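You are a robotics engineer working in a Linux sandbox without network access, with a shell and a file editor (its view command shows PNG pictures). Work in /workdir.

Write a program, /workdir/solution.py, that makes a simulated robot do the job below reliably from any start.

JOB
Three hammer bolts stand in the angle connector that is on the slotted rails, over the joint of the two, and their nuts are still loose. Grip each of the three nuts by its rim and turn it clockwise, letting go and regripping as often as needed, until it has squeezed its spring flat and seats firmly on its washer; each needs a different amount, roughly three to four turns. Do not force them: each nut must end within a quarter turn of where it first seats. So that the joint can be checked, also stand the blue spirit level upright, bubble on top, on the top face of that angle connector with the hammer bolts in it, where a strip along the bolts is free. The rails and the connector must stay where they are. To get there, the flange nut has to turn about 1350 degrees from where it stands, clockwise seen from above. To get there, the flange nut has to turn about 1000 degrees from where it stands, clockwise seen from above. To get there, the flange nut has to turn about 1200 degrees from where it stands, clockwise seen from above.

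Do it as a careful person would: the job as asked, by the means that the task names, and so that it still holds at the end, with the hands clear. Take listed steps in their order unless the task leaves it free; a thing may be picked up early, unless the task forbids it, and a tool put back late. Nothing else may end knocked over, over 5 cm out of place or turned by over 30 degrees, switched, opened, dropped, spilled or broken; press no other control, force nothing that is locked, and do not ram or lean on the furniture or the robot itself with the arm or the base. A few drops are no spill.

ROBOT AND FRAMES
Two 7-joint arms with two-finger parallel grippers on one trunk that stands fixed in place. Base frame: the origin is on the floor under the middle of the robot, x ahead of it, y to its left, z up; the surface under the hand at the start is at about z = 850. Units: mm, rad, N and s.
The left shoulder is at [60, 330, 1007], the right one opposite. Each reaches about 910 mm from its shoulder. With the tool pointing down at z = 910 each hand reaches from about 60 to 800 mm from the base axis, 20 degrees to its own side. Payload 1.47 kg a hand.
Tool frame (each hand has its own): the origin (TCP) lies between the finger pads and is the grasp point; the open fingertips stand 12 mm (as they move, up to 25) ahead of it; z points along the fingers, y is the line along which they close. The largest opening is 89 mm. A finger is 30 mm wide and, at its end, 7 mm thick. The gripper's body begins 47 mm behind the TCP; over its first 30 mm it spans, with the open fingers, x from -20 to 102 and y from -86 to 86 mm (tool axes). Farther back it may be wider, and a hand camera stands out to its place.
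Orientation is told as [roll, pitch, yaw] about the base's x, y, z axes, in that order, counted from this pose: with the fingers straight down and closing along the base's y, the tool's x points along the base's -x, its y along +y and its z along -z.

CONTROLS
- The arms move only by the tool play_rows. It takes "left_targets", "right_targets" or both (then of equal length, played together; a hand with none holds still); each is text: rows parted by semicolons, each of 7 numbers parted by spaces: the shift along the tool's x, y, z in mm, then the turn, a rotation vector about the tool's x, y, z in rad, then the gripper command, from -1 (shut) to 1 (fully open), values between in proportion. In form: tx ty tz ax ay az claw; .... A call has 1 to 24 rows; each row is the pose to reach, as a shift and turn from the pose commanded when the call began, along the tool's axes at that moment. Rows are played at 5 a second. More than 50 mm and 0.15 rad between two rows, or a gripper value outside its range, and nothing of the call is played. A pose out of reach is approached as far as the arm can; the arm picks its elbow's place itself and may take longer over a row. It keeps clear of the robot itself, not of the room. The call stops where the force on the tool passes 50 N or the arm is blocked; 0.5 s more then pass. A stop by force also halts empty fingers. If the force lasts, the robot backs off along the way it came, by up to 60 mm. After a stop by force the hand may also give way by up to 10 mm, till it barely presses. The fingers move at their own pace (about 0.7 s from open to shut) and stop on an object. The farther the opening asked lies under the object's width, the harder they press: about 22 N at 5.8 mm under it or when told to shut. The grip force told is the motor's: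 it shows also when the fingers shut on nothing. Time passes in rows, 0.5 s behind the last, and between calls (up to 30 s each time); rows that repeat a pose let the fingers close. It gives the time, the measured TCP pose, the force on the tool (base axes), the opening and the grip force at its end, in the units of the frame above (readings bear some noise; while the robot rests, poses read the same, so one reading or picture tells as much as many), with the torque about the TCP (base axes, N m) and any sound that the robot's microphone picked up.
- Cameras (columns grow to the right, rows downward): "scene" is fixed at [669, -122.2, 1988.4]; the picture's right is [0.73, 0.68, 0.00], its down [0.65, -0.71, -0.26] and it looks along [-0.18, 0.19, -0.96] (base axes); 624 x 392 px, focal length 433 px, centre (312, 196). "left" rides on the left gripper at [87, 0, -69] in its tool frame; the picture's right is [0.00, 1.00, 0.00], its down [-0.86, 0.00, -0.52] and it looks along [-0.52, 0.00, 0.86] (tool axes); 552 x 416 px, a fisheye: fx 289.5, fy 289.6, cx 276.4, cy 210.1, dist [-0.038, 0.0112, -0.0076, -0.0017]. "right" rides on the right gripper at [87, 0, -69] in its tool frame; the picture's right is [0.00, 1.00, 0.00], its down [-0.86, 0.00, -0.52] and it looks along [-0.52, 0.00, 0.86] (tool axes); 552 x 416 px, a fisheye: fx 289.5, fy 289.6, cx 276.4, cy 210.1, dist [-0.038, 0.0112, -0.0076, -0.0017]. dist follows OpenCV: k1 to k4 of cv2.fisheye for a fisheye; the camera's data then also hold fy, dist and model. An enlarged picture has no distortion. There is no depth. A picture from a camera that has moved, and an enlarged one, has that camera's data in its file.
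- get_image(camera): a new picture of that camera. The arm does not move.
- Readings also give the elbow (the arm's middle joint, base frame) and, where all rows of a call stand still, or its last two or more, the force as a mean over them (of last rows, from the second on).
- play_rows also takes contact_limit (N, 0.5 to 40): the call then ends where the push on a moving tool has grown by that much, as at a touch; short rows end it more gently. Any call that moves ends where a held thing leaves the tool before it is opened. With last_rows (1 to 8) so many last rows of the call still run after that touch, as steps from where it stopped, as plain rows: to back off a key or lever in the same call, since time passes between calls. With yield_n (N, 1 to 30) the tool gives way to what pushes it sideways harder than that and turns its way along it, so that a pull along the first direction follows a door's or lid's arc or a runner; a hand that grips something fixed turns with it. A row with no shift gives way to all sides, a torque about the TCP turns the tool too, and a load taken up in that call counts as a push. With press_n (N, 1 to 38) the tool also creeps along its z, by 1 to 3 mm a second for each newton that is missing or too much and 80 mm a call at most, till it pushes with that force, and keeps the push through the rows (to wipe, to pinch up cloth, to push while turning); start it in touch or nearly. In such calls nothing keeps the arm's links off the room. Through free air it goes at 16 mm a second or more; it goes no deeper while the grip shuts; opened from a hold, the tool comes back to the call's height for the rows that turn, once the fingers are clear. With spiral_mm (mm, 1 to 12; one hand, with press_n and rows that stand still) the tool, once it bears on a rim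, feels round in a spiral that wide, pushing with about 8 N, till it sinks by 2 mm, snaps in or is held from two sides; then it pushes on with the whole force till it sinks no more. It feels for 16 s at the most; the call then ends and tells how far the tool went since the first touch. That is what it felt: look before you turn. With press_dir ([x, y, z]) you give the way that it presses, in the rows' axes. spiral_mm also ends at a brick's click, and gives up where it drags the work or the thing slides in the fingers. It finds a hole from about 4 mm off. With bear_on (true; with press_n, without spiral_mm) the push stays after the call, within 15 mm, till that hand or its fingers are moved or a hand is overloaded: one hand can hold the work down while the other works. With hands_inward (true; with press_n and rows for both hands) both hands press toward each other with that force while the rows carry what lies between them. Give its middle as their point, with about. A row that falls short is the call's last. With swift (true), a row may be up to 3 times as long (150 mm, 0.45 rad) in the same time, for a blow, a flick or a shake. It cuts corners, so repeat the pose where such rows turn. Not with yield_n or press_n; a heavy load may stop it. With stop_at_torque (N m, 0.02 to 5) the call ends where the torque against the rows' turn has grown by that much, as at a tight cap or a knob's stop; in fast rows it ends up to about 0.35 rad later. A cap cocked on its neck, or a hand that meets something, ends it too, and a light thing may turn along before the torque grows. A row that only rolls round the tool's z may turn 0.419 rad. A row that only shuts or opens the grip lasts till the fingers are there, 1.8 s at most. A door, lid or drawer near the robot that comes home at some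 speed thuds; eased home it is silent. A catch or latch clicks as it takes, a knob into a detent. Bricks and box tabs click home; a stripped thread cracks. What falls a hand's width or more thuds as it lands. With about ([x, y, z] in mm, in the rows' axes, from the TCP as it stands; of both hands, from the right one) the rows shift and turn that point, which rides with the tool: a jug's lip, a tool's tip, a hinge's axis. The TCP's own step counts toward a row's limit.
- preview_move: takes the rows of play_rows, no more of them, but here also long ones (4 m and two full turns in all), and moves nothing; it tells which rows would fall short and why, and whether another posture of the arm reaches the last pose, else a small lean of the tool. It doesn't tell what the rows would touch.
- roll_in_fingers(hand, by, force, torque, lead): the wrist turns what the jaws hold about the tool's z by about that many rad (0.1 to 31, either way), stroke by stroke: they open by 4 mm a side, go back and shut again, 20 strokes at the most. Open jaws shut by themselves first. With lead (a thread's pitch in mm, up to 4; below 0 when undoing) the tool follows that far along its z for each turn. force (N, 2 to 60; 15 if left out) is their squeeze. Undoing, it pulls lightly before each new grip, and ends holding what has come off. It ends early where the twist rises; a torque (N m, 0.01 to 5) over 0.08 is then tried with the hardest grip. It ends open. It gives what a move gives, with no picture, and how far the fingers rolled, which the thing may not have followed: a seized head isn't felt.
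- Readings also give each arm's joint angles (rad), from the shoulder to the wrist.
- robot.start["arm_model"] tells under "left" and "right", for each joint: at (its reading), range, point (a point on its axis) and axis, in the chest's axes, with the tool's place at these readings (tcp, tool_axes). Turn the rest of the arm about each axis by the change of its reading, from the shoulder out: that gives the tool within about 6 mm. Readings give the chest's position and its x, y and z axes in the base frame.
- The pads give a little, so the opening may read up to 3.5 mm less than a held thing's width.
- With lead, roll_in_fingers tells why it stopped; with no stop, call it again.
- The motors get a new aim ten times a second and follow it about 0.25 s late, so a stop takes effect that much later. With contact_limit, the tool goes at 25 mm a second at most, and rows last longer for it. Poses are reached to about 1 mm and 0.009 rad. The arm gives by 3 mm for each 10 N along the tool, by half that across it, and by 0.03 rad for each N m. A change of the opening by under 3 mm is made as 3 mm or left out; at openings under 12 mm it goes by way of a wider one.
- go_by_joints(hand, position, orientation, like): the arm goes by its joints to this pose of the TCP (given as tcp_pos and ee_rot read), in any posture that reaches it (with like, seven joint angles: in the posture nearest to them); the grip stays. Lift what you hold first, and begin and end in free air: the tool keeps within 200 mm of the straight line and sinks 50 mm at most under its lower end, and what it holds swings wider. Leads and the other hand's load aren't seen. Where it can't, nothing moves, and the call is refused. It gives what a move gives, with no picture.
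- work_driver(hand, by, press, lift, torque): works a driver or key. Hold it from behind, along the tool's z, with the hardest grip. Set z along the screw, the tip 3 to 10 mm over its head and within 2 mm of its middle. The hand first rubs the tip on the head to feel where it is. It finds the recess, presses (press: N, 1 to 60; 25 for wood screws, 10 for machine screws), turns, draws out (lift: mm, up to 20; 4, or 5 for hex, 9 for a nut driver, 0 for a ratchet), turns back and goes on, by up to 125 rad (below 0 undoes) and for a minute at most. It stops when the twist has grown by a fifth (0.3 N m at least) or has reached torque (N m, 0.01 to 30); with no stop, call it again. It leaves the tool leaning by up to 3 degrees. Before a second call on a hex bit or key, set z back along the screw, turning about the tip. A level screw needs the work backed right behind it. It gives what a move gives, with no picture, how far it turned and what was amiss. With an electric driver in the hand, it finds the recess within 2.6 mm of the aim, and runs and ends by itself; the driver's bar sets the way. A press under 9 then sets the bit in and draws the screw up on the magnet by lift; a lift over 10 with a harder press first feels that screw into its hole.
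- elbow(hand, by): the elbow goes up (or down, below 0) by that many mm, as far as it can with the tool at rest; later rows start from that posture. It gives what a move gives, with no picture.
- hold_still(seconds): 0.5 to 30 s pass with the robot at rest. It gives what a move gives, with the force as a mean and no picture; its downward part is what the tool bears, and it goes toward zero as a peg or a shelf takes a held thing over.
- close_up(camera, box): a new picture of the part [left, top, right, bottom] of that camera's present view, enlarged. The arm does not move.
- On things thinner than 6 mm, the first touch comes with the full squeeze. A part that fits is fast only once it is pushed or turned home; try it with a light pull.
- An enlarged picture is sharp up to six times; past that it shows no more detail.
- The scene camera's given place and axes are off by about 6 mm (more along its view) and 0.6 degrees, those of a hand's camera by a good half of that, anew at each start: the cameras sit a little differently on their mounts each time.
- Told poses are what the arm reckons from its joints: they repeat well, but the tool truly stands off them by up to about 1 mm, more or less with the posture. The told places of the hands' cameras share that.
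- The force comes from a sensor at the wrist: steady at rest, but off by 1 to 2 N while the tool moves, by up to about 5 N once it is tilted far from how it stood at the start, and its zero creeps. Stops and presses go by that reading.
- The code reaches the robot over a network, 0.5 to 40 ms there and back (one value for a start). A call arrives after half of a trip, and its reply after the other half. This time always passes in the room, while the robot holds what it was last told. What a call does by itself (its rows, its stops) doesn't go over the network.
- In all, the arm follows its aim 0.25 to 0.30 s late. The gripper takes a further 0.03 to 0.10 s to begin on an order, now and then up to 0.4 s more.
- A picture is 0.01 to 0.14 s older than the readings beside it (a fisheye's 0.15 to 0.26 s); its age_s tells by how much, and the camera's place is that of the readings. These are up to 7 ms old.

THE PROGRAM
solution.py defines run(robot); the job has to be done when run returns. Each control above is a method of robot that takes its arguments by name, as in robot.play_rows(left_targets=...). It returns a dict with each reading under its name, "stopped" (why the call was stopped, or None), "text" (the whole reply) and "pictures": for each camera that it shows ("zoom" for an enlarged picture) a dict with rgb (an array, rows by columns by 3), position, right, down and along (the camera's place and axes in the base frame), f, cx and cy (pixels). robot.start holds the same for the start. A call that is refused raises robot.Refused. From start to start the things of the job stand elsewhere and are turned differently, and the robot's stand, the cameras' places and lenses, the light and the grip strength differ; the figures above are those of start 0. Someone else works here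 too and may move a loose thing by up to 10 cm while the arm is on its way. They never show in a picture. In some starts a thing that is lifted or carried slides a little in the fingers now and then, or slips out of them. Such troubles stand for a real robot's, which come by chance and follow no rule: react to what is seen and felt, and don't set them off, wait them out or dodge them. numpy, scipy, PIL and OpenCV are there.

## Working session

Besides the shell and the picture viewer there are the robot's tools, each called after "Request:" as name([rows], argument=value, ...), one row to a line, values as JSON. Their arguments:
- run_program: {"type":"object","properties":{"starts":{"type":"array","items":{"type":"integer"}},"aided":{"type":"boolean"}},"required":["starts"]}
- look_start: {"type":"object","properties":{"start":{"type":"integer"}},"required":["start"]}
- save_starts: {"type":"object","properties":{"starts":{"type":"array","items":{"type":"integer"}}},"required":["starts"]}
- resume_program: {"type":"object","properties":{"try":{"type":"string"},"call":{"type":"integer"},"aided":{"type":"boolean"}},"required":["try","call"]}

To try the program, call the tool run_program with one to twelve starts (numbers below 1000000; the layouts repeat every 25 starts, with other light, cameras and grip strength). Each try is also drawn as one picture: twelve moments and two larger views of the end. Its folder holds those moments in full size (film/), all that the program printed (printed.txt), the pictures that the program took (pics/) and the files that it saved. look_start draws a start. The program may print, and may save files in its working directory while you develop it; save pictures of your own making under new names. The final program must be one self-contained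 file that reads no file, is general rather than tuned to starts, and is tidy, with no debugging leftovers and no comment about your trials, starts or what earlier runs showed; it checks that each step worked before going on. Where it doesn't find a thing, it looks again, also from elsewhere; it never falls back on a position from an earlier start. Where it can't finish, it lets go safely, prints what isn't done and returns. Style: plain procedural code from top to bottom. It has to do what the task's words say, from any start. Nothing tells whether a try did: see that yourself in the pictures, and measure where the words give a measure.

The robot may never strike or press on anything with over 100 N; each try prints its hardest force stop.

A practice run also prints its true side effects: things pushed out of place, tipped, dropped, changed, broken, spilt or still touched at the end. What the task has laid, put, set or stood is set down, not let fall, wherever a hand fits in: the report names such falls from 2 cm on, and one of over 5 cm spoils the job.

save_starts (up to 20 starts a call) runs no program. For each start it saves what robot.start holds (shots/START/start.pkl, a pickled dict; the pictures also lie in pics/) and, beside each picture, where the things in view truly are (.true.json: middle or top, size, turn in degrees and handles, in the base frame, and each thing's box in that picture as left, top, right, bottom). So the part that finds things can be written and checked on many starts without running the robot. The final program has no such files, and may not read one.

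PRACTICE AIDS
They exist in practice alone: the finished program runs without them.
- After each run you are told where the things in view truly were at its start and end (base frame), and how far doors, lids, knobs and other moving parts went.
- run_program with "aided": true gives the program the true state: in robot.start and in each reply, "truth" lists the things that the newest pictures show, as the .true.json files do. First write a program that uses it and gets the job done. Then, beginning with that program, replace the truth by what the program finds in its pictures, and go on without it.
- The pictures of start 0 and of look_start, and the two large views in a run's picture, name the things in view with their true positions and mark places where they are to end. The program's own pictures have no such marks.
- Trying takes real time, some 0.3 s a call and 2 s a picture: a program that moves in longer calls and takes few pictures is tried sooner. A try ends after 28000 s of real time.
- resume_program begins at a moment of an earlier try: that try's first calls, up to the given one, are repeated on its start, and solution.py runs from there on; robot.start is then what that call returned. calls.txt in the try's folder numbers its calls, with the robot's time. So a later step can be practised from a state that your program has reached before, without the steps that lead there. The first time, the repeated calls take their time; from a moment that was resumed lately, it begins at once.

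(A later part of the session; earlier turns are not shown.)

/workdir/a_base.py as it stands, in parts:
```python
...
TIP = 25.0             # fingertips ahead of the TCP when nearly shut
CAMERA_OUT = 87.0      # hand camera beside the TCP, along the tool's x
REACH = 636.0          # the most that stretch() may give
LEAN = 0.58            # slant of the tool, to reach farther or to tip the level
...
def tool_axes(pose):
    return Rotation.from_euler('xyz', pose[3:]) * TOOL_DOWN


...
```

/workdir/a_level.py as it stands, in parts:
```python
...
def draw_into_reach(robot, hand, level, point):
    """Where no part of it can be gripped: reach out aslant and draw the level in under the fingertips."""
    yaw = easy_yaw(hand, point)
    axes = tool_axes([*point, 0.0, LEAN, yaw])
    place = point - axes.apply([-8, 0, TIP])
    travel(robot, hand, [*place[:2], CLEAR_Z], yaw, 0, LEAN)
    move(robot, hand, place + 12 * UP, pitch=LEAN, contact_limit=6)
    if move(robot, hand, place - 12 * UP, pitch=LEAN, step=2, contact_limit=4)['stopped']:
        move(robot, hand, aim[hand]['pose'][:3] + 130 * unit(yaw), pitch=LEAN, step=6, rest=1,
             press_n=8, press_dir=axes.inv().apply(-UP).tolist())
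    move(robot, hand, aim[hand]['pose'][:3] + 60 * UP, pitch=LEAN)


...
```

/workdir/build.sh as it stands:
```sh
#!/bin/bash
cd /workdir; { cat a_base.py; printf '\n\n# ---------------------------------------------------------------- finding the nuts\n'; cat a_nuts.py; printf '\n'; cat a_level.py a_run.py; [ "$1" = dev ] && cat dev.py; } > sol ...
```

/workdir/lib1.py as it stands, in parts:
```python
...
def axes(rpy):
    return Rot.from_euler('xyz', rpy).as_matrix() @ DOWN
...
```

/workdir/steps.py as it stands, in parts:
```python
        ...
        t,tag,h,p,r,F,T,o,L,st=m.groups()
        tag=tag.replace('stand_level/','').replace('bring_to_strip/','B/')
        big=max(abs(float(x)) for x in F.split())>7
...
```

Request:
run_program(starts=[300,304,307,313,319,324], aided=true)

```text
start 300: the program ran to its end; ended at 251 s after 135 calls; force stops 0; side effects: none; picture: runs/033_start300/film.png
truly, at the start (base frame, mm): flange nut middle [453.0, -52.0, 975.0], turned to 700.0 degrees (shut 0.0, open 2051.0); flange nut middle [451.0, 48.0, 974.0], turned to 1050.0 degrees (shut 0.0, open 2051.0); flange nut middle [450.0, 148.0, 975.0], turned to 850.0 degrees (shut 0.0, open 2051.0); spirit level middle [821.0, 218.0, 876.0], turned 130.0 degrees; angle connector middle [434.0, 123.0, 916.0], turned 90.0 degrees; sprung washer middle [453.0, -52.0, 961.0], slid to 8.0 (shut 0.0, open 18.0); hammer bolt middle [453.0, -52.0, 965.0], turned 91.0 degrees; sprung washer middle [451.0, 48.0, 961.0], slid to 8.0 (shut 0.0, open 18.0); hammer bolt middle [451.0, 48.0, 965.0], turned 91.0 degrees; slotted rail middle [455.0, -192.0, 900.0], turned 91.0 degrees; sprung washer middle [450.0, 148.0, 961.0], slid to 8.0 (shut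 0.0, open 18.0); hammer bolt middle [450.0, 148.0, 965.0], turned 90.0 degrees
truly, at the end (base frame, mm): flange nut middle [453.0, -52.0, 975.0], turned to 700.0 degrees (shut 0.0, open 2051.0); flange nut middle [451.0, 48.0, 974.0], turned to 1050.0 degrees (shut 0.0, open 2051.0); flange nut middle [450.0, 148.0, 975.0], turned to 850.0 degrees (shut 0.0, open 2051.0); spirit level middle [414.0, 121.0, 984.0], turned 91.0 degrees; angle connector middle [434.0, 123.0, 916.0], turned 90.0 degrees; slotted rail middle [450.0, 391.0, 900.0], turned 90.0 degrees; direction switch middle [567.0, -523.0, 1013.0], slid to 5.0 (shut -5.0, open 5.0); impact wrench middle [577.0, -529.0, 993.0], turned -95.0 degrees; pack release key middle [522.0, -524.0, 921.0], slid to -0.0 (shut 0.0, open 4.0); sprung washer middle [450.0, 148.0, 961.0], slid to 8.0 (shut 0.0, open 18.0); hammer bolt middle [450.0, 148.0, 965.0], turned 90.0 degrees; slotted rail middle [455.0, -192.0, 900.0], turned 91.0 degrees
truly, parts that move: flange nut turns from 0 (shut) to 2051 (open) degrees: 700 at the start, 700 to 700 on the way, 700 at the end; flange nut turns from 0 (shut) to 2051 (open) degrees: 1050 at the start, 1050 to 1050 on the way, 1050 at the end; flange nut turns from 0 (shut) to 2051 (open) degrees: 850 at the start, 850 to 850 on the way, 850 at the end; sprung washer slides from 0 (shut) to 18 (open) mm: 8 at the start, -0 to 8 on the way, 8 at the end; flange nut turns from 0 (shut) to 3703 (open) degrees: -0 at the start, -0 to -0 on the way, -0 at the end; direction switch slides from -5 (shut) to 5 (open) mm: 5 at the start, 5 to 5 on the way, 5 at the end; pack release key slides from 0 (shut) to 4 (open) mm: -0 at the start, -0 to -0 on the way, -0 at the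 end; wrench trigger slides from 0 (shut) to 8 (open) mm: -0 at the start, -0 to -0 on the way, -0 at the end

start 304: the program ran to its end; ended at 276 s after 152 calls; force stops 0; side effects: none; picture: runs/033_start304/film.png
truly, at the start (base frame, mm): flange nut middle [503.0, -202.0, 975.0], turned to 700.0 degrees (shut 0.0, open 2051.0); flange nut middle [501.0, -102.0, 974.0], turned to 1050.0 degrees (shut 0.0, open 2051.0); flange nut middle [500.0, -2.0, 975.0], turned to 850.0 degrees (shut 0.0, open 2051.0); spirit level middle [833.0, 91.0, 876.0], turned 117.0 degrees; angle connector middle [484.0, -27.0, 916.0], turned 90.0 degrees; sprung washer middle [500.0, -2.0, 961.0], slid to 8.0 (shut 0.0, open 18.0); hammer bolt middle [500.0, -2.0, 965.0], turned 90.0 degrees; sprung washer middle [501.0, -102.0, 961.0], slid to 8.0 (shut 0.0, open 18.0); hammer bolt middle [501.0, -102.0, 965.0], turned 91.0 degrees; sprung washer middle [503.0, -202.0, 961.0], slid to 8.0 (shut 0.0, open 18.0); hammer bolt middle [503.0, -202.0, 965.0], turned 91.0 degrees
truly, at the end (base frame, mm): flange nut middle [503.0, -202.0, 975.0], turned to 700.0 degrees (shut 0.0, open 2051.0); flange nut middle [501.0, -102.0, 974.0], turned to 1050.0 degrees (shut 0.0, open 2051.0); flange nut middle [500.0, -2.0, 975.0], turned to 850.0 degrees (shut 0.0, open 2051.0); spirit level middle [464.0, -29.0, 984.0], turned 91.0 degrees; angle connector middle [484.0, -27.0, 916.0], turned 90.0 degrees; slotted rail middle [505.0, -342.0, 900.0], turned 91.0 degrees; sprung washer middle [503.0, -202.0, 961.0], slid to 8.0 (shut 0.0, open 18.0); hammer bolt middle [503.0, -202.0, 965.0], turned 91.0 degrees; slotted rail middle [500.0, 241.0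, 900.0], turned 90.0 degrees
truly, parts that move: flange nut turns from 0 (shut) to 2051 (open) degrees: 700 at the start, 700 to 700 on the way, 700 at the end; flange nut turns from 0 (shut) to 2051 (open) degrees: 1050 at the start, 1050 to 1050 on the way, 1050 at the end; flange nut turns from 0 (shut) to 2051 (open) degrees: 850 at the start, 850 to 850 on the way, 850 at the end; sprung washer slides from 0 (shut) to 18 (open) mm: 8 at the start, -0 to 8 on the way, 8 at the end; direction switch slides from -5 (shut) to 5 (open) mm: 5 at the start, 5 to 5 on the way, 5 at the end; flange nut turns from 0 (shut) to 3703 (open) degrees: -0 at the start, -0 to -0 on the way, -0 at the end; pack release key slides from 0 (shut) to 4 (open) mm: -0 at the start, -0 to -0 on the way, -0 at the end; flange nut turns from 0 (shut) to 3703 (open) degrees: -0 at the start, -0 to -0 on the way, -0 at the end

start 307: the program ran to its end; ended at 291 s after 166 calls; force stops 0; side effects: none; picture: runs/033_start307/film.png
truly, at the start (base frame, mm): flange nut middle [503.0, -102.0, 975.0], turned to 700.0 degrees (shut 0.0, open 2051.0); flange nut middle [501.0, -2.0, 974.0], turned to 1050.0 degrees (shut 0.0, open 2051.0); flange nut middle [500.0, 98.0, 975.0], turned to 850.0 degrees (shut 0.0, open 2051.0); spirit level middle [794.0, 110.0, 876.0], turned -33.0 degrees; angle connector middle [484.0, 73.0, 916.0], turned 90.0 degrees; sprung washer middle [503.0, -102.0, 961.0], slid to 8.0 (shut 0.0, open 18.0); hammer bolt middle [503.0, -102.0, 965.0], turned 91.0 degrees; sprung washer middle [501.0, -2.0, 961.0], slid to 8.0 (shut 0.0, open 18.0); hammer bolt middle [501.0, -2.0, 965.0], turned 91.0 degrees; sprung washer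 middle [500.0, 98.0, 961.0], slid to 8.0 (shut 0.0, open 18.0); hammer bolt middle [500.0, 98.0, 965.0], turned 90.0 degrees; slotted rail middle [505.0, -242.0, 900.0], turned 91.0 degrees; slotted rail middle [500.0, 341.0, 900.0], turned 90.0 degrees
truly, at the end (base frame, mm): flange nut middle [503.0, -102.0, 975.0], turned to 700.0 degrees (shut 0.0, open 2051.0); flange nut middle [501.0, -2.0, 974.0], turned to 1050.0 degrees (shut 0.0, open 2051.0); flange nut middle [500.0, 98.0, 975.0], turned to 850.0 degrees (shut 0.0, open 2051.0); spirit level middle [464.0, 71.0, 984.0], turned -89.0 degrees; angle connector middle [484.0, 73.0, 916.0], turned 90.0 degrees; slotted rail middle [500.0, 341.0, 900.0], turned 90.0 degrees; slotted rail middle [505.0, -242.0, 900.0], turned 91.0 degrees; direction switch middle [616.0, -573.0, 1013.0], slid to 5.0 (shut -5.0, open 5.0)
truly, parts that move: flange nut turns from 0 (shut) to 2051 (open) degrees: 700 at the start, 700 to 700 on the way, 700 at the end; flange nut turns from 0 (shut) to 2051 (open) degrees: 1050 at the start, 1050 to 1050 on the way, 1050 at the end; flange nut turns from 0 (shut) to 2051 (open) degrees: 850 at the start, 850 to 850 on the way, 850 at the end; sprung washer slides from 0 (shut) to 18 (open) mm: 8 at the start, -0 to 8 on the way, 8 at the end; flange nut turns from 0 (shut) to 3703 (open) degrees: -0 at the start, -0 to -0 on the way, -0 at the end; direction switch slides from -5 (shut) to 5 (open) mm: 5 at the start, 5 to 5 on the way, 5 at the end; flange nut turns from 0 (shut) to 3703 (open) degrees: -0 at the start, -0 to -0 on the way, -0 at the end; deep socket turns from 0 (shut) to 360 (open) degrees: -0 at the start, -0 to -0 on the way, -0 at the end

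start 313: the program ran to its end; ended at 213 s after 121 calls; force stops 0; side effects: none; picture: runs/033_start313/film.png
truly, at the start (base frame, mm): flange nut middle [403.0, -52.0, 975.0], turned to 700.0 degrees (shut 0.0, open 2051.0); flange nut middle [401.0, 48.0, 974.0], turned to 1050.0 degrees (shut 0.0, open 2051.0); flange nut middle [400.0, 148.0, 975.0], turned to 850.0 degrees (shut 0.0, open 2051.0); spirit level middle [599.0, 272.0, 876.0], turned -64.0 degrees; angle connector middle [384.0, 123.0, 916.0], turned 90.0 degrees; sprung washer middle [403.0, -52.0, 961.0], slid to 8.0 (shut 0.0, open 18.0); hammer bolt middle [403.0, -52.0, 965.0], turned 91.0 degrees; sprung washer middle [401.0, 48.0, 961.0], slid to 8.0 (shut 0.0, open 18.0); hammer bolt middle [401.0, 48.0, 965.0], turned 91.0 degrees; sprung washer middle [400.0, 148.0, 961.0], slid to 8.0 (shut 0.0, open 18.0); hammer bolt middle [400.0, 148.0, 965.0], turned 90.0 degrees; slotted rail middle [405.0, -192.0, 900.0], turned 91.0 degrees
truly, at the end (base frame, mm): flange nut middle [403.0, -52.0, 975.0], turned to 700.0 degrees (shut 0.0, open 2051.0); flange nut middle [401.0, 48.0, 974.0], turned to 1050.0 degrees (shut 0.0, open 2051.0); flange nut middle [400.0, 148.0, 975.0], turned to 850.0 degrees (shut 0.0, open 2051.0); spirit level middle [363.0, 122.0, 984.0], turned -89.0 degrees; angle connector middle [384.0, 123.0, 916.0], turned 90.0 degrees; direction switch middle [516.0, -523.0, 1013.0], slid to 5.0 (shut -5.0, open 5.0); slotted rail middle [400.0, 391.0, 900.0], turned 90.0 degrees; impact wrench middle [527.0, -529.0, 993.0], turned -95.0 degrees; pack release key middle [472.0, -524.0, 921.0], slid to -0.0 (shut 0.0, open 4.0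); sprung washer middle [400.0, 148.0, 961.0], slid to 8.0 (shut 0.0, open 18.0); hammer bolt middle [400.0, 148.0, 965.0], turned 90.0 degrees; slotted rail middle [405.0, -192.0, 900.0], turned 91.0 degrees; deep socket middle [639.0, -539.0, 1045.0], turned to -0.0 degrees (shut 0.0, open 360.0)
truly, parts that move: flange nut turns from 0 (shut) to 2051 (open) degrees: 700 at the start, 700 to 700 on the way, 700 at the end; flange nut turns from 0 (shut) to 2051 (open) degrees: 1050 at the start, 1050 to 1050 on the way, 1050 at the end; flange nut turns from 0 (shut) to 2051 (open) degrees: 850 at the start, 850 to 850 on the way, 850 at the end; sprung washer slides from 0 (shut) to 18 (open) mm: 8 at the start, -0 to 8 on the way, 8 at the end; flange nut turns from 0 (shut) to 3703 (open) degrees: -0 at the start, -0 to -0 on the way, -0 at the end; direction switch slides from -5 (shut) to 5 (open) mm: 5 at the start, 5 to 5 on the way, 5 at the end; wrench trigger slides from 0 (shut) to 8 (open) mm: -0 at the start, -0 to -0 on the way, -0 at the end; pack release key slides from 0 (shut) to 4 (open) mm: -0 at the start, -0 to -0 on the way, -0 at the end

start 319: the program ran to its end; ended at 258 s after 135 calls; force stops 0; side effects: none; picture: runs/033_start319/film.png
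truly, at the start (base frame, mm): flange nut middle [453.0, -102.0, 975.0], turned to 700.0 degrees (shut 0.0, open 2051.0); flange nut middle [451.0, -2.0, 974.0], turned to 1050.0 degrees (shut 0.0, open 2051.0); flange nut middle [450.0, 98.0, 975.0], turned to 850.0 degrees (shut 0.0, open 2051.0); spirit level middle [796.0, 33.0, 876.0], turned 141.0 degrees; angle connector middle [434.0, 73.0, 916.0], turned 90.0 degrees; sprung washer middle [453.0, -102.0, 961.0], slid to 8.0 (shut 0.0, open 18.0); hammer bolt middle [453.0, -102.0, 965.0], turned 91.0 degrees; sprung washer middle [451.0, -2.0, 961.0], slid to 8.0 (shut 0.0, open 18.0); hammer bolt middle [451.0, -2.0, 965.0], turned 91.0 degrees; sprung washer middle [450.0, 98.0, 961.0], slid to 8.0 (shut 0.0, open 18.0); hammer bolt middle [450.0, 98.0, 965.0], turned 90.0 degrees; slotted rail middle [455.0, -242.0, 900.0], turned 91.0 degrees
truly, at the end (base frame, mm): flange nut middle [453.0, -102.0, 975.0], turned to 700.0 degrees (shut 0.0, open 2051.0); flange nut middle [451.0, -2.0, 974.0], turned to 1050.0 degrees (shut 0.0, open 2051.0); flange nut middle [450.0, 98.0, 975.0], turned to 850.0 degrees (shut 0.0, open 2051.0); spirit level middle [414.0, 71.0, 984.0], turned 91.0 degrees; angle connector middle [434.0, 73.0, 916.0], turned 90.0 degrees; slotted rail middle [450.0, 341.0, 900.0], turned 90.0 degrees; direction switch middle [566.0, -573.0, 1013.0], slid to 5.0 (shut -5.0, open 5.0); impact wrench middle [577.0, -579.0, 993.0], turned -95.0 degrees; slotted rail middle [455.0, -242.0, 900.0], turned 91.0 degrees; pack release key middle [522.0, -574.0, 921.0], slid to -0.0 (shut 0.0, open 4.0)
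truly, parts that move: flange nut turns from 0 (shut) to 2051 (open) degrees: 700 at the start, 700 to 700 on the way, 700 at the end; flange nut turns from 0 (shut) to 2051 (open) degrees: 1050 at the start, 1050 to 1050 on the way, 1050 at the end; flange nut turns from 0 (shut) to 2051 (open) degrees: 850 at the start, 850 to 850 on the way, 850 at the end; sprung washer slides from 0 (shut) to 18 (open) mm: 8 at the start, -0 to 8 on the way, 8 at the end; flange nut turns from 0 (shut) to 3703 (open) degrees: -0 at the start, -0 to -0 on the way, -0 at the end; direction switch slides from -5 (shut) to 5 (open) mm: 5 at the start, 5 to 5 on the way, 5 at the end; flange nut turns from 0 (shut) to 3703 (open) degrees: -0 at the start, -0 to -0 on the way, -0 at the end; pack release key slides from 0 (shut) to 4 (open) mm: -0 at the start, -0 to -0 on the way, -0 at the end

start 324: the program ran to its end; ended at 223 s after 128 calls; force stops 0; side effects: none; picture: runs/033_start324/film.png
truly, at the start (base frame, mm): flange nut middle [453.0, -52.0, 975.0], turned to 700.0 degrees (shut 0.0, open 2051.0); flange nut middle [451.0, 48.0, 974.0], turned to 1050.0 degrees (shut 0.0, open 2051.0); flange nut middle [450.0, 148.0, 975.0], turned to 850.0 degrees (shut 0.0, open 2051.0); spirit level middle [599.0, -46.0, 876.0], turned 98.0 degrees; angle connector middle [434.0, 123.0, 916.0], turned 90.0 degrees; sprung washer middle [453.0, -52.0, 961.0], slid to 8.0 (shut 0.0, open 18.0); hammer bolt middle [453.0, -52.0, 965.0], turned 91.0 degrees; sprung washer middle [451.0, 48.0, 961.0], slid to 8.0 (shut 0.0, open 18.0); hammer bolt middle [451.0, 48.0, 965.0], turned 91.0 degrees; sprung washer middle [450.0, 148.0, 961.0], slid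 to 8.0 (shut 0.0, open 18.0); hammer bolt middle [450.0, 148.0, 965.0], turned 90.0 degrees; slotted rail middle [455.0, -192.0, 900.0], turned 91.0 degrees
truly, at the end (base frame, mm): flange nut middle [453.0, -52.0, 975.0], turned to 700.0 degrees (shut 0.0, open 2051.0); flange nut middle [451.0, 48.0, 974.0], turned to 1050.0 degrees (shut 0.0, open 2051.0); flange nut middle [450.0, 148.0, 975.0], turned to 850.1 degrees (shut 0.0, open 2051.0); spirit level middle [412.0, 122.0, 984.0], turned 91.0 degrees; angle connector middle [434.0, 123.0, 916.0], turned 90.0 degrees; slotted rail middle [450.0, 391.0, 900.0], turned 90.0 degrees; direction switch middle [566.0, -523.0, 1013.0], slid to 5.0 (shut -5.0, open 5.0); impact wrench middle [577.0, -529.0, 993.0], turned -95.0 degrees; pack release key middle [522.0, -524.0, 921.0], slid to -0.0 (shut 0.0, open 4.0); sprung washer middle [450.0, 148.0, 961.0], slid to 8.0 (shut 0.0, open 18.0); hammer bolt middle [450.0, 148.0, 965.0], turned 90.0 degrees; slotted rail middle [455.0, -192.0, 900.0], turned 91.0 degrees
truly, parts that move: flange nut turns from 0 (shut) to 2051 (open) degrees: 700 at the start, 700 to 700 on the way, 700 at the end; flange nut turns from 0 (shut) to 2051 (open) degrees: 1050 at the start, 1050 to 1050 on the way, 1050 at the end; flange nut turns from 0 (shut) to 2051 (open) degrees: 850 at the start, 850 to 850.1 on the way, 850.1 at the end; sprung washer slides from 0 (shut) to 18 (open) mm: 8 at the start, -0 to 8 on the way, 8 at the end; flange nut turns from 0 (shut) to 3703 (open) degrees: -0 at the start, -0 to -0 on the way, -0 at the end; pack release key slides from 0 (shut) to 4 (open) mm: -0 at the start, -0 to -0 on the way, -0 at the end; flange nut turns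 from 0 (shut) to 3703 (open) degrees: -0 at the start, -0 to -0 on the way, -0 at the end; flange nut turns from 0 (shut) to 3703 (open) degrees: 0 at the start, 0 to 0 on the way, 0 at the end
```

```bash
cd /workdir && for r in runs/033_*; do echo == $r; cat $r/log.txt | grep -E "FAKE|GOAL|DONE|lay_on_side/(set_down|carry)|held thing|fell short|could not|out of reach" | sed -E 's/ J [-0-9. ]+\[/ [/; s/stand_level\///; s/\[[0-9, ]+\] \[/[/; s/ T [-0-9. ]+o/ o/' | cut -c1-170 ; done
```

```text
== runs/033_start300
FAKE no vial
  . 69.3 lay_on_side/carry l p 701.4 150.6 1055.9 r -0.58 -0.00 1.59 F 0.1 -0.1 -4.0 o 22.0 [(708, 150, 1046, 91, 33)] 
  . 75.5 lay_on_side/set_down l p 701.7 149.6 939.2 r -0.58 -0.00 1.59 F -0.2 -0.2 -4.1 o 22.0 [(709, 149, 929, 91, 33)] 
  . 77.7 lay_on_side/set_down l p 700.9 149.4 900.1 r -0.58 -0.00 1.59 F 0.0 -0.2 -4.1 o 22.0 [(708, 149, 890, 91, 33)] 
  . 80.3 lay_on_side/set_down l p 702.0 149.5 888.0 r -0.58 -0.00 1.59 F -0.1 -0.2 -1.4 o 22.0 [(709, 149, 878, 91, 34)] stopped in row 10 (left hand): the force on the t
  . 81.2 lay_on_side/set_down l p 702.0 149.7 888.1 r -0.58 0.00 1.59 F -0.9 -0.3 -0.1 o 31.6 [(706, 149, 877, 91, 39)] 
  . 83.4 lay_on_side/set_down l p 676.7 149.3 924.7 r -0.58 0.00 1.59 F 0.0 0.0 0.1 o 31.6 [(699, 149, 861, 91, 90)] 
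FAKE mirrored
GOAL [413.  123.  957.5]
  . 165.5 lay_on_side/carry l p 701.8 150.9 1055.8 r -0.58 0.00 1.59 F -0.2 -0.1 -4.1 o 22.0 [(708, 156, 1046, 91, 147)] 
  . 170.9 lay_on_side/set_down l p 701.4 150.8 938.8 r -0.58 -0.00 1.59 F -0.3 -0.2 -4.0 o 22.0 [(708, 156, 929, 91, 146)] 
  . 173.1 lay_on_side/set_down l p 701.7 151.2 900.6 r -0.58 -0.00 1.59 F 0.2 -0.4 -3.9 o 22.0 [(708, 156, 891, 91, 146)] 
  . 175.9 lay_on_side/set_down l p 702.2 151.0 887.2 r -0.58 -0.00 1.59 F -0.2 -0.2 -1.4 o 22.0 [(708, 156, 878, 91, 146)] stopped in row 12 (left hand): the force on the
  . 176.9 lay_on_side/set_down l p 702.2 151.0 887.3 r -0.58 0.00 1.59 F -0.7 -0.3 0.0 o 31.6 [(706, 156, 877, 91, 141)] 
  . 178.9 lay_on_side/set_down l p 677.0 150.9 924.0 r -0.58 0.00 1.59 F -0.1 -0.4 0.2 o 31.6 [(695, 155, 861, 91, 90)] 
DONE
== runs/033_start304
FAKE no vial
  . 70.9 lay_on_side/carry l p 751.1 149.7 1055.0 r -0.58 0.01 1.58 F -0.1 -0.1 -4.6 o 22.0 [(758, 147, 1045, 91, 33)] 
  . 76.3 lay_on_side/set_down l p 750.9 149.6 938.6 r -0.58 0.01 1.58 F -0.2 -0.4 -5.0 o 22.0 [(759, 147, 929, 91, 33)] 
  . 78.4 lay_on_side/set_down l p 752.1 149.9 899.5 r -0.58 0.01 1.58 F 0.2 -0.6 -4.9 o 22.0 [(760, 148, 890, 91, 33)] 
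  . 81.1 lay_on_side/set_down l p 751.1 150.0 887.5 r -0.58 0.00 1.58 F -0.3 -0.2 -2.3 o 22.0 [(759, 147, 878, 91, 33)] stopped in row 11 (left hand): the force on the to
  . 82.5 lay_on_side/set_down l p 751.3 149.8 887.3 r -0.58 0.00 1.58 F -0.3 -0.8 -1.3 o 31.6 [(756, 147, 877, 91, 40)] 
  . 83.9 lay_on_side/set_down l p 726.6 149.1 925.1 r -0.58 0.00 1.58 F 0.0 -0.7 -1.0 o 31.6 [(747, 147, 863, 91, 86)] 
FAKE mirrored
GOAL [ 652.89100215 -146.79678878  850.        ]
  . 194.5 lay_on_side/carry r p 751.1 -149.1 1055.0 r 0.58 -0.00 -1.56 F 0.4 -0.2 -4.1 o 22.0 [(760, -150, 1044, 91, 147)] 
  . 199.8 lay_on_side/set_down r p 750.6 -149.9 937.9 r 0.58 -0.00 -1.56 F 0.2 -0.2 -4.3 o 22.0 [(759, -150, 927, 91, 147)] 
  . 201.9 lay_on_side/set_down r p 750.8 -149.7 899.4 r 0.58 -0.00 -1.56 F 0.1 -0.3 -4.4 o 22.0 [(760, -150, 889, 91, 147)] 
  . 204.5 lay_on_side/set_down r p 751.7 -149.7 888.2 r 0.59 0.00 -1.56 F -0.7 -0.2 -1.2 o 22.0 [(761, -150, 878, 91, 147)] stopped in row 10 (right hand): the force on t
  . 205.4 lay_on_side/set_down r p 751.2 -150.4 888.5 r 0.58 -0.01 -1.56 F -0.6 0.4 -0.5 o 31.6 [(757, -150, 877, 91, 140)] 
  . 206.7 lay_on_side/set_down r p 726.2 -150.5 925.8 r 0.58 -0.01 -1.56 F 0.6 0.0 -0.8 o 31.6 [(731, -151, 862, 91, 91)] 
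DONE
== runs/033_start307
FAKE no vial
  . 71.0 lay_on_side/carry l p 751.2 150.5 1054.6 r -0.57 0.00 1.59 F -0.2 -0.7 -4.0 o 22.0 [(757, 150, 1045, -89, 33)] 
  . 76.4 lay_on_side/set_down l p 751.3 150.3 938.4 r -0.58 0.00 1.59 F 0.2 -0.2 -4.2 o 22.0 [(758, 149, 929, -89, 33)] 
  . 78.6 lay_on_side/set_down l p 751.3 149.9 899.6 r -0.58 0.00 1.59 F 0.0 0.0 -4.4 o 22.0 [(757, 149, 890, -89, 33)] 
  . 81.2 lay_on_side/set_down l p 751.4 149.3 887.4 r -0.58 0.00 1.59 F 0.3 -0.4 -1.9 o 22.0 [(758, 148, 878, -89, 34)] stopped in row 10 (left hand): the force on the to
  . 82.2 lay_on_side/set_down l p 751.2 149.2 887.5 r -0.57 0.00 1.59 F -0.7 -0.2 -0.3 o 31.5 [(755, 148, 877, -89, 39)] 
  . 83.5 lay_on_side/set_down l p 726.5 149.4 925.0 r -0.57 0.00 1.59 F 0.3 0.3 -0.7 o 31.5 [(745, 148, 863, -89, 86)] 
FAKE mirrored
GOAL [627.92058038  21.49120442 850.        ]
  . 195.0 lay_on_side/carry r p 751.1 -150.5 1054.5 r 0.58 0.00 -1.56 F -0.3 0.2 -3.8 o 22.0 [(758, -149, 1044, -89, 147)] 
  . 200.4 lay_on_side/set_down r p 751.7 -150.2 938.7 r 0.58 0.00 -1.56 F -0.1 0.2 -3.6 o 22.0 [(758, -149, 928, -89, 147)] 
  . 202.7 lay_on_side/set_down r p 751.1 -150.5 899.8 r 0.58 0.00 -1.56 F -0.1 0.1 -3.7 o 22.0 [(758, -149, 889, -89, 147)] 
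  . 205.4 lay_on_side/set_down r p 751.5 -150.2 888.1 r 0.59 0.00 -1.55 F -0.2 -0.1 -1.1 o 22.0 [(758, -149, 878, -89, 146)] stopped in row 11 (right hand): the force on 
  . 206.4 lay_on_side/set_down r p 751.4 -150.2 888.3 r 0.58 0.00 -1.55 F -0.6 0.2 0.2 o 31.5 [(755, -149, 877, -89, 141)] 
  . 207.8 lay_on_side/set_down r p 726.6 -151.0 925.6 r 0.58 0.00 -1.55 F 0.3 0.0 0.0 o 31.5 [(741, -149, 862, -89, 93)] 
DONE
== runs/033_start313
FAKE no vial
  . 44.1 lay_on_side/carry l p 651.6 149.3 1054.6 r -0.58 -0.01 1.58 F -0.2 -0.2 -3.8 o 22.1 [(658, 148, 1044, -89, 33)] 
  . 49.4 lay_on_side/set_down l p 651.8 150.3 938.6 r -0.58 -0.01 1.58 F 0.1 0.0 -4.1 o 22.1 [(659, 150, 928, -89, 33)] 
  . 51.5 lay_on_side/set_down l p 651.7 150.1 899.9 r -0.58 -0.01 1.58 F -0.3 0.0 -3.8 o 22.1 [(659, 149, 889, -89, 33)] 
  . 54.0 lay_on_side/set_down l p 651.6 150.1 888.2 r -0.58 -0.00 1.58 F -0.3 -0.2 -1.7 o 22.1 [(659, 149, 878, -89, 33)] stopped in row 10 (left hand): the force on the 
  . 55.0 lay_on_side/set_down l p 651.5 150.0 888.3 r -0.58 -0.00 1.58 F -0.6 -0.3 -0.1 o 31.9 [(656, 149, 877, -89, 39)] 
  . 56.3 lay_on_side/set_down l p 626.9 149.2 925.9 r -0.58 -0.00 1.58 F -0.2 0.2 -0.1 o 31.7 [(648, 149, 861, -89, 90)] 
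FAKE mirrored
GOAL [363.  123.  957.5]
  . 135.2 lay_on_side/carry l p 651.3 150.2 1054.9 r -0.58 0.01 1.59 F -0.4 -0.8 -3.5 o 22.1 [(658, 146, 1045, -89, 147)] 
  . 140.5 lay_on_side/set_down l p 651.3 150.4 938.6 r -0.58 0.01 1.58 F -0.3 -0.5 -4.0 o 22.1 [(658, 146, 929, -89, 147)] 
  . 142.6 lay_on_side/set_down l p 651.6 149.7 899.3 r -0.58 0.01 1.58 F -0.2 -0.4 -3.9 o 22.1 [(658, 146, 890, -89, 147)] 
  . 145.3 lay_on_side/set_down l p 651.8 149.4 887.7 r -0.58 0.01 1.59 F 0.0 -0.4 -1.7 o 22.1 [(658, 145, 878, -89, 147)] stopped in row 11 (left hand): the force on the 
  . 146.2 lay_on_side/set_down l p 650.7 149.7 887.8 r -0.58 -0.00 1.59 F -0.7 -0.7 -0.2 o 31.9 [(655, 145, 877, -89, 140)] 
  . 147.5 lay_on_side/set_down l p 626.3 149.4 925.3 r -0.58 -0.00 1.59 F 0.2 -0.5 -0.3 o 31.7 [(641, 145, 863, -89, 95)] 
DONE
== runs/033_start319
FAKE no vial
  . 69.6 lay_on_side/carry l p 701.7 149.5 1054.3 r -0.58 0.01 1.59 F -0.1 -0.1 -3.6 o 22.0 [(708, 148, 1044, 91, 33)] 
  . 75.0 lay_on_side/set_down l p 701.5 149.7 937.6 r -0.57 0.01 1.59 F 0.3 0.5 -3.8 o 22.0 [(708, 148, 928, 91, 33)] 
  . 77.2 lay_on_side/set_down l p 701.5 149.7 899.1 r -0.58 0.01 1.59 F -0.4 0.2 -3.9 o 22.0 [(708, 149, 889, 91, 33)] 
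  . 79.9 lay_on_side/set_down l p 701.2 150.3 887.7 r -0.58 0.00 1.59 F 0.2 -0.1 -1.4 o 22.0 [(707, 149, 878, 91, 33)] stopped in row 11 (left hand): the force on the too
  . 80.9 lay_on_side/set_down l p 701.1 150.3 887.7 r -0.58 0.00 1.59 F -0.6 0.3 0.2 o 31.5 [(705, 149, 877, 91, 39)] 
  . 82.5 lay_on_side/set_down l p 676.4 150.1 925.2 r -0.58 0.00 1.59 F -0.6 -0.1 0.4 o 31.5 [(702, 149, 861, 91, 90)] 
FAKE mirrored
GOAL [646.4025073   70.44929669 850.        ]
  . 176.8 lay_on_side/carry r p 700.6 -149.5 1054.3 r 0.58 -0.01 -1.55 F -0.5 -0.1 -4.2 o 22.0 [(707, -147, 1044, 91, 146)] 
  . 182.2 lay_on_side/set_down r p 701.4 -150.0 938.5 r 0.58 -0.01 -1.55 F -0.2 0.0 -4.2 o 22.0 [(708, -147, 928, 91, 147)] 
  . 184.5 lay_on_side/set_down r p 701.4 -150.3 899.9 r 0.58 -0.01 -1.55 F -0.4 -0.2 -4.4 o 22.0 [(708, -148, 890, 91, 147)] 
  . 187.2 lay_on_side/set_down r p 701.4 -150.4 887.8 r 0.59 -0.00 -1.55 F -0.8 -0.4 -1.3 o 22.0 [(708, -148, 878, 91, 146)] stopped in row 11 (right hand): the force on 
  . 188.2 lay_on_side/set_down r p 701.3 -150.2 888.0 r 0.58 0.00 -1.55 F -1.2 0.1 -0.4 o 31.5 [(705, -148, 877, 91, 141)] 
  . 189.5 lay_on_side/set_down r p 676.5 -150.3 926.3 r 0.58 0.00 -1.55 F -0.5 0.1 0.0 o 31.5 [(695, -148, 861, 91, 90)] 
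DONE
== runs/033_start324
FAKE no vial
  . 45.4 lay_on_side/carry r p 701.9 -149.5 1054.6 r 0.58 0.00 -1.55 F 0.1 0.6 -4.3 o 22.1 [(708, -151, 1044, 91, 33)] 
  . 50.9 lay_on_side/set_down r p 701.4 -149.7 939.1 r 0.58 0.00 -1.55 F 0.3 -0.1 -4.0 o 22.1 [(708, -151, 928, 91, 33)] 
  . 53.0 lay_on_side/set_down r p 702.0 -149.4 900.0 r 0.58 0.00 -1.55 F 0.0 -0.1 -4.6 o 22.1 [(709, -151, 889, 91, 33)] 
  . 55.7 lay_on_side/set_down r p 702.3 -149.8 888.3 r 0.58 0.00 -1.55 F -0.1 0.1 -2.1 o 22.1 [(709, -151, 878, 91, 33)] stopped in row 11 (right hand): the force on the 
  . 56.6 lay_on_side/set_down r p 701.6 -149.0 888.4 r 0.58 0.00 -1.55 F -0.3 -0.7 -0.8 o 31.7 [(706, -151, 877, 91, 40)] 
  . 58.0 lay_on_side/set_down r p 676.4 -150.3 926.2 r 0.58 0.00 -1.55 F 0.1 0.2 -0.4 o 31.7 [(698, -152, 861, 91, 89)] 
FAKE mirrored
GOAL [413.  123.  957.5]
  . 142.4 lay_on_side/carry l p 701.0 148.4 1055.5 r -0.57 0.00 1.58 F -0.2 -0.4 -4.4 o 22.1 [(707, 142, 1046, 91, 147)] 
  . 147.8 lay_on_side/set_down l p 700.4 148.1 938.6 r -0.58 -0.00 1.58 F -0.2 0.1 -4.1 o 22.1 [(707, 142, 929, 91, 147)] 
  . 149.9 lay_on_side/set_down l p 701.3 148.6 900.0 r -0.58 -0.00 1.58 F -0.3 -0.4 -4.2 o 22.1 [(708, 142, 891, 91, 147)] 
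  . 152.7 lay_on_side/set_down l p 701.0 148.8 887.1 r -0.58 0.00 1.58 F -0.5 0.0 -1.6 o 22.1 [(708, 143, 878, 91, 147)] stopped in row 12 (left hand): the force on the t
  . 153.6 lay_on_side/set_down l p 701.1 148.6 887.1 r -0.58 0.00 1.58 F -0.7 -0.4 -0.5 o 31.7 [(705, 142, 877, 91, 141)] 
  . 155.7 lay_on_side/set_down l p 676.9 147.9 923.7 r -0.58 0.00 1.58 F -0.3 0.0 -0.2 o 31.7 [(699, 142, 861, 91, 90)] 
DONE
```

```bash
cd /workdir && python - <<'EOF'
l=open('a_level.py').read()
l=l.replace('''    axes = tool_axes([*point, 0.0, LEAN, yaw])
    place = point - axes.apply([-8, 0, TIP])
''','''    axes = tool_axes([*point, 0.0, LEAN, yaw])
    place = point - axes.apply([-FINGER_WIDTH / 2, 0, TIP])
''')
open('a_level.py','w').write(l)
b=open('a_base.py').read()
b=b.replace('''CAMERA_OUT = 87.0 ''','''FINGER_WIDTH = 30.0
CAMERA_OUT = 87.0 ''')
open('a_base.py','w').write(b)
EOF
cat > a_far.py <<'EOF'

# ---- dev: pretend once that the level is out of reach
REACH=300.0
_dir=draw_into_reach
def draw_into_reach(robot,hand,level,point):
    global REACH
    _dir(robot,hand,level,point); REACH=636.0
EOF
cat a_base.py a_nuts.py a_level.py a_run2.py a_far.py dev.py > solution.py; python -c "import solution"
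```

```text
(no output)
```

Request:
run_program(starts=[300,302,304,319], aided=true)

```text
start 300: the program ran to its end; ended at 85 s after 47 calls; force stops 0; side effects: none; picture: runs/034_start300/film.png
truly, at the start (base frame, mm): flange nut middle [453.0, -52.0, 975.0], turned to 700.0 degrees (shut 0.0, open 2051.0); flange nut middle [451.0, 48.0, 974.0], turned to 1050.0 degrees (shut 0.0, open 2051.0); flange nut middle [450.0, 148.0, 975.0], turned to 850.0 degrees (shut 0.0, open 2051.0); spirit level middle [821.0, 218.0, 876.0], turned 130.0 degrees; angle connector middle [434.0, 123.0, 916.0], turned 90.0 degrees; sprung washer middle [453.0, -52.0, 961.0], slid to 8.0 (shut 0.0, open 18.0); hammer bolt middle [453.0, -52.0, 965.0], turned 91.0 degrees; sprung washer middle [451.0, 48.0, 961.0], slid to 8.0 (shut 0.0, open 18.0); hammer bolt middle [451.0, 48.0, 965.0], turned 91.0 degrees; slotted rail middle [455.0, -192.0, 900.0], turned 91.0 degrees; sprung washer middle [450.0, 148.0, 961.0], slid to 8.0 (shut 0.0, open 18.0); hammer bolt middle [450.0, 148.0, 965.0], turned 90.0 degrees
truly, at the end (base frame, mm): flange nut middle [453.0, -52.0, 975.0], turned to 700.0 degrees (shut 0.0, open 2051.0); flange nut middle [451.0, 48.0, 974.0], turned to 1050.0 degrees (shut 0.0, open 2051.0); flange nut middle [450.0, 148.0, 975.0], turned to 850.0 degrees (shut 0.0, open 2051.0); spirit level middle [413.0, 125.0, 984.0], turned 91.0 degrees; angle connector middle [434.0, 123.0, 916.0], turned 90.0 degrees; slotted rail middle [450.0, 391.0, 900.0], turned 90.0 degrees; direction switch middle [567.0, -523.0, 1013.0], slid to 5.0 (shut -5.0, open 5.0); impact wrench middle [577.0, -529.0, 993.0], turned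 -95.0 degrees; pack release key middle [522.0, -524.0, 921.0], slid to -0.0 (shut 0.0, open 4.0); sprung washer middle [450.0, 148.0, 961.0], slid to 8.0 (shut 0.0, open 18.0); hammer bolt middle [450.0, 148.0, 965.0], turned 90.0 degrees; slotted rail middle [455.0, -192.0, 900.0], turned 91.0 degrees
truly, parts that move: flange nut turns from 0 (shut) to 2051 (open) degrees: 700 at the start, 700 to 700 on the way, 700 at the end; flange nut turns from 0 (shut) to 2051 (open) degrees: 1050 at the start, 1050 to 1050 on the way, 1050 at the end; flange nut turns from 0 (shut) to 2051 (open) degrees: 850 at the start, 850 to 850 on the way, 850 at the end; sprung washer slides from 0 (shut) to 18 (open) mm: 8 at the start, -0 to 8 on the way, 8 at the end; flange nut turns from 0 (shut) to 3703 (open) degrees: -0 at the start, -0 to -0 on the way, -0 at the end; direction switch slides from -5 (shut) to 5 (open) mm: 5 at the start, 5 to 5 on the way, 5 at the end; pack release key slides from 0 (shut) to 4 (open) mm: -0 at the start, -0 to -0 on the way, -0 at the end; wrench trigger slides from 0 (shut) to 8 (open) mm: -0 at the start, -0 to -0 on the way, -0 at the end

start 302: the program ran to its end; ended at 84 s after 47 calls; force stops 0; side effects: none; picture: runs/034_start302/film.png
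truly, at the start (base frame, mm): flange nut middle [403.0, -102.0, 975.0], turned to 700.0 degrees (shut 0.0, open 2051.0); flange nut middle [401.0, -2.0, 974.0], turned to 1050.0 degrees (shut 0.0, open 2051.0); flange nut middle [400.0, 98.0, 975.0], turned to 850.0 degrees (shut 0.0, open 2051.0); spirit level middle [810.0, 142.0, 876.0], turned -13.0 degrees; angle connector middle [384.0, 73.0, 916.0], turned 90.0 degrees; sprung washer middle [400.0, 98.0, 961.0], slid to 8.0 (shut 0.0, open 18.0); hammer bolt middle [400.0, 98.0, 965.0], turned 90.0 degrees; sprung washer middle [403.0, -102.0, 961.0], slid to 8.0 (shut 0.0, open 18.0); hammer bolt middle [403.0, -102.0, 965.0], turned 91.0 degrees; sprung washer middle [401.0, -2.0, 961.0], slid to 8.0 (shut 0.0, open 18.0); hammer bolt middle [401.0, -2.0, 965.0], turned 91.0 degrees; slotted rail middle [400.0, 341.0, 900.0], turned 90.0 degrees; slotted rail middle [405.0, -242.0, 900.0], turned 91.0 degrees
truly, at the end (base frame, mm): flange nut middle [403.0, -102.0, 975.0], turned to 700.0 degrees (shut 0.0, open 2051.0); flange nut middle [401.0, -2.0, 974.0], turned to 1050.0 degrees (shut 0.0, open 2051.0); flange nut middle [400.0, 98.0, 975.0], turned to 850.0 degrees (shut 0.0, open 2051.0); spirit level middle [363.0, 75.0, 984.0], turned -89.0 degrees; angle connector middle [384.0, 73.0, 916.0], turned 90.0 degrees; slotted rail middle [400.0, 341.0, 900.0], turned 90.0 degrees; direction switch middle [516.0, -573.0, 1013.0], slid to 5.0 (shut -5.0, open 5.0); impact wrench middle [527.0, -579.0, 993.0], turned -95.0 degrees; slotted rail middle [405.0, -242.0, 900.0], turned 91.0 degrees; pack release key middle [472.0, -574.0, 921.0], slid to -0.0 (shut 0.0, open 4.0); sprung washer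 middle [403.0, -102.0, 961.0], slid to 8.0 (shut 0.0, open 18.0); sprung washer middle [400.0, 98.0, 961.0], slid to 8.0 (shut 0.0, open 18.0); hammer bolt middle [403.0, -102.0, 965.0], turned 91.0 degrees; hammer bolt middle [400.0, 98.0, 965.0], turned 90.0 degrees
truly, parts that move: flange nut turns from 0 (shut) to 2051 (open) degrees: 700 at the start, 700 to 700 on the way, 700 at the end; flange nut turns from 0 (shut) to 2051 (open) degrees: 1050 at the start, 1050 to 1050 on the way, 1050 at the end; flange nut turns from 0 (shut) to 2051 (open) degrees: 850 at the start, 850 to 850 on the way, 850 at the end; sprung washer slides from 0 (shut) to 18 (open) mm: 8 at the start, -0 to 8 on the way, 8 at the end; flange nut turns from 0 (shut) to 3703 (open) degrees: -0 at the start, -0 to -0 on the way, -0 at the end; direction switch slides from -5 (shut) to 5 (open) mm: 5 at the start, 5 to 5 on the way, 5 at the end; wrench trigger slides from 0 (shut) to 8 (open) mm: -0 at the start, -0 to -0 on the way, -0 at the end; pack release key slides from 0 (shut) to 4 (open) mm: -0 at the start, -0 to -0 on the way, -0 at the end

start 304: the program ran to its end; ended at 111 s after 63 calls; force stops 0; side effects: none; picture: runs/034_start304/film.png
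truly, at the start (base frame, mm): flange nut middle [503.0, -202.0, 975.0], turned to 700.0 degrees (shut 0.0, open 2051.0); flange nut middle [501.0, -102.0, 974.0], turned to 1050.0 degrees (shut 0.0, open 2051.0); flange nut middle [500.0, -2.0, 975.0], turned to 850.0 degrees (shut 0.0, open 2051.0); spirit level middle [833.0, 91.0, 876.0], turned 117.0 degrees; angle connector middle [484.0, -27.0, 916.0], turned 90.0 degrees; sprung washer middle [500.0, -2.0, 961.0], slid to 8.0 (shut 0.0, open 18.0); hammer bolt middle [500.0, -2.0, 965.0], turned 90.0 degrees; sprung washer middle [501.0, -102.0, 961.0], slid to 8.0 (shut 0.0, open 18.0); hammer bolt middle [501.0, -102.0, 965.0], turned 91.0 degrees; sprung washer middle [503.0, -202.0, 961.0], slid to 8.0 (shut 0.0, open 18.0); hammer bolt middle [503.0, -202.0, 965.0], turned 91.0 degrees
truly, at the end (base frame, mm): flange nut middle [503.0, -202.0, 975.0], turned to 700.0 degrees (shut 0.0, open 2051.0); flange nut middle [501.0, -102.0, 974.0], turned to 1050.0 degrees (shut 0.0, open 2051.0); flange nut middle [500.0, -2.0, 975.0], turned to 850.0 degrees (shut 0.0, open 2051.0); spirit level middle [464.0, -29.0, 984.0], turned 91.0 degrees; angle connector middle [484.0, -27.0, 916.0], turned 90.0 degrees; slotted rail middle [505.0, -342.0, 900.0], turned 91.0 degrees; sprung washer middle [503.0, -202.0, 961.0], slid to 8.0 (shut 0.0, open 18.0); hammer bolt middle [503.0, -202.0, 965.0], turned 91.0 degrees; slotted rail middle [500.0, 241.0, 900.0], turned 90.0 degrees
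truly, parts that move: flange nut turns from 0 (shut) to 2051 (open) degrees: 700 at the start, 700 to 700 on the way, 700 at the end; flange nut turns from 0 (shut) to 2051 (open) degrees: 1050 at the start, 1050 to 1050 on the way, 1050 at the end; flange nut turns from 0 (shut) to 2051 (open) degrees: 850 at the start, 850 to 850 on the way, 850 at the end; sprung washer slides from 0 (shut) to 18 (open) mm: 8 at the start, 8 to 8 on the way, 8 at the end; direction switch slides from -5 (shut) to 5 (open) mm: 5 at the start, 5 to 5 on the way, 5 at the end; flange nut turns from 0 (shut) to 3703 (open) degrees: -0 at the start, -0 to -0 on the way, -0 at the end; pack release key slides from 0 (shut) to 4 (open) mm: -0 at the start, -0 to -0 on the way, -0 at the end

start 319: the program ran to its end; ended at 86 s after 46 calls; force stops 1, the hardest at 50 N; side effects: none; picture: runs/034_start319/film.png
truly, at the start (base frame, mm): flange nut middle [453.0, -102.0, 975.0], turned to 700.0 degrees (shut 0.0, open 2051.0); flange nut middle [451.0, -2.0, 974.0], turned to 1050.0 degrees (shut 0.0, open 2051.0); flange nut middle [450.0, 98.0, 975.0], turned to 850.0 degrees (shut 0.0, open 2051.0); spirit level middle [796.0, 33.0, 876.0], turned 141.0 degrees; angle connector middle [434.0, 73.0, 916.0], turned 90.0 degrees; sprung washer middle [453.0, -102.0, 961.0], slid to 8.0 (shut 0.0, open 18.0); hammer bolt middle [453.0, -102.0, 965.0], turned 91.0 degrees; sprung washer middle [451.0, -2.0, 961.0], slid to 8.0 (shut 0.0, open 18.0); hammer bolt middle [451.0, -2.0, 965.0], turned 91.0 degrees; sprung washer middle [450.0, 98.0, 961.0], slid to 8.0 (shut 0.0, open 18.0); hammer bolt middle [450.0, 98.0, 965.0], turned 90.0 degrees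; slotted rail middle [455.0, -242.0, 900.0], turned 91.0 degrees
truly, at the end (base frame, mm): flange nut middle [453.0, -100.0, 975.0], turned to 700.0 degrees (shut 0.0, open 2051.0); flange nut middle [450.0, 0.0, 974.0], turned to 1050.0 degrees (shut 0.0, open 2051.0); flange nut middle [443.0, 100.0, 975.0], turned to 850.0 degrees (shut 0.0, open 2051.0); spirit level middle [413.0, 69.0, 984.0], turned 91.0 degrees; angle connector middle [428.0, 74.0, 916.0], turned 92.0 degrees; slotted rail middle [436.0, 343.0, 900.0], turned 92.0 degrees; direction switch middle [566.0, -573.0, 1013.0], slid to 5.0 (shut -5.0, open 5.0); impact wrench middle [577.0, -579.0, 993.0], turned -95.0 degrees; slotted rail middle [455.0, -242.0, 900.0], turned 91.0 degrees; pack release key middle [522.0, -574.0, 921.0], slid to -0.0 (shut 0.0, open 4.0)
truly, parts that move: flange nut turns from 0 (shut) to 2051 (open) degrees: 700 at the start, 700 to 700 on the way, 700 at the end; flange nut turns from 0 (shut) to 2051 (open) degrees: 1050 at the start, 1050 to 1050 on the way, 1050 at the end; flange nut turns from 0 (shut) to 2051 (open) degrees: 850 at the start, 850 to 850 on the way, 850 at the end; sprung washer slides from 0 (shut) to 18 (open) mm: 8 at the start, -0 to 8 on the way, 8 at the end; flange nut turns from 0 (shut) to 3703 (open) degrees: -0 at the start, -0 to -0 on the way, -0 at the end; direction switch slides from -5 (shut) to 5 (open) mm: 5 at the start, 5 to 5 on the way, 5 at the end; flange nut turns from 0 (shut) to 2051 (open) degrees: 700 at the start, 700 to 700 on the way, 700 at the end; flange nut turns from 0 (shut) to 2051 (open) degrees: 1050 at the start, 1050 to 1050 on the way, 1050 at the end
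```

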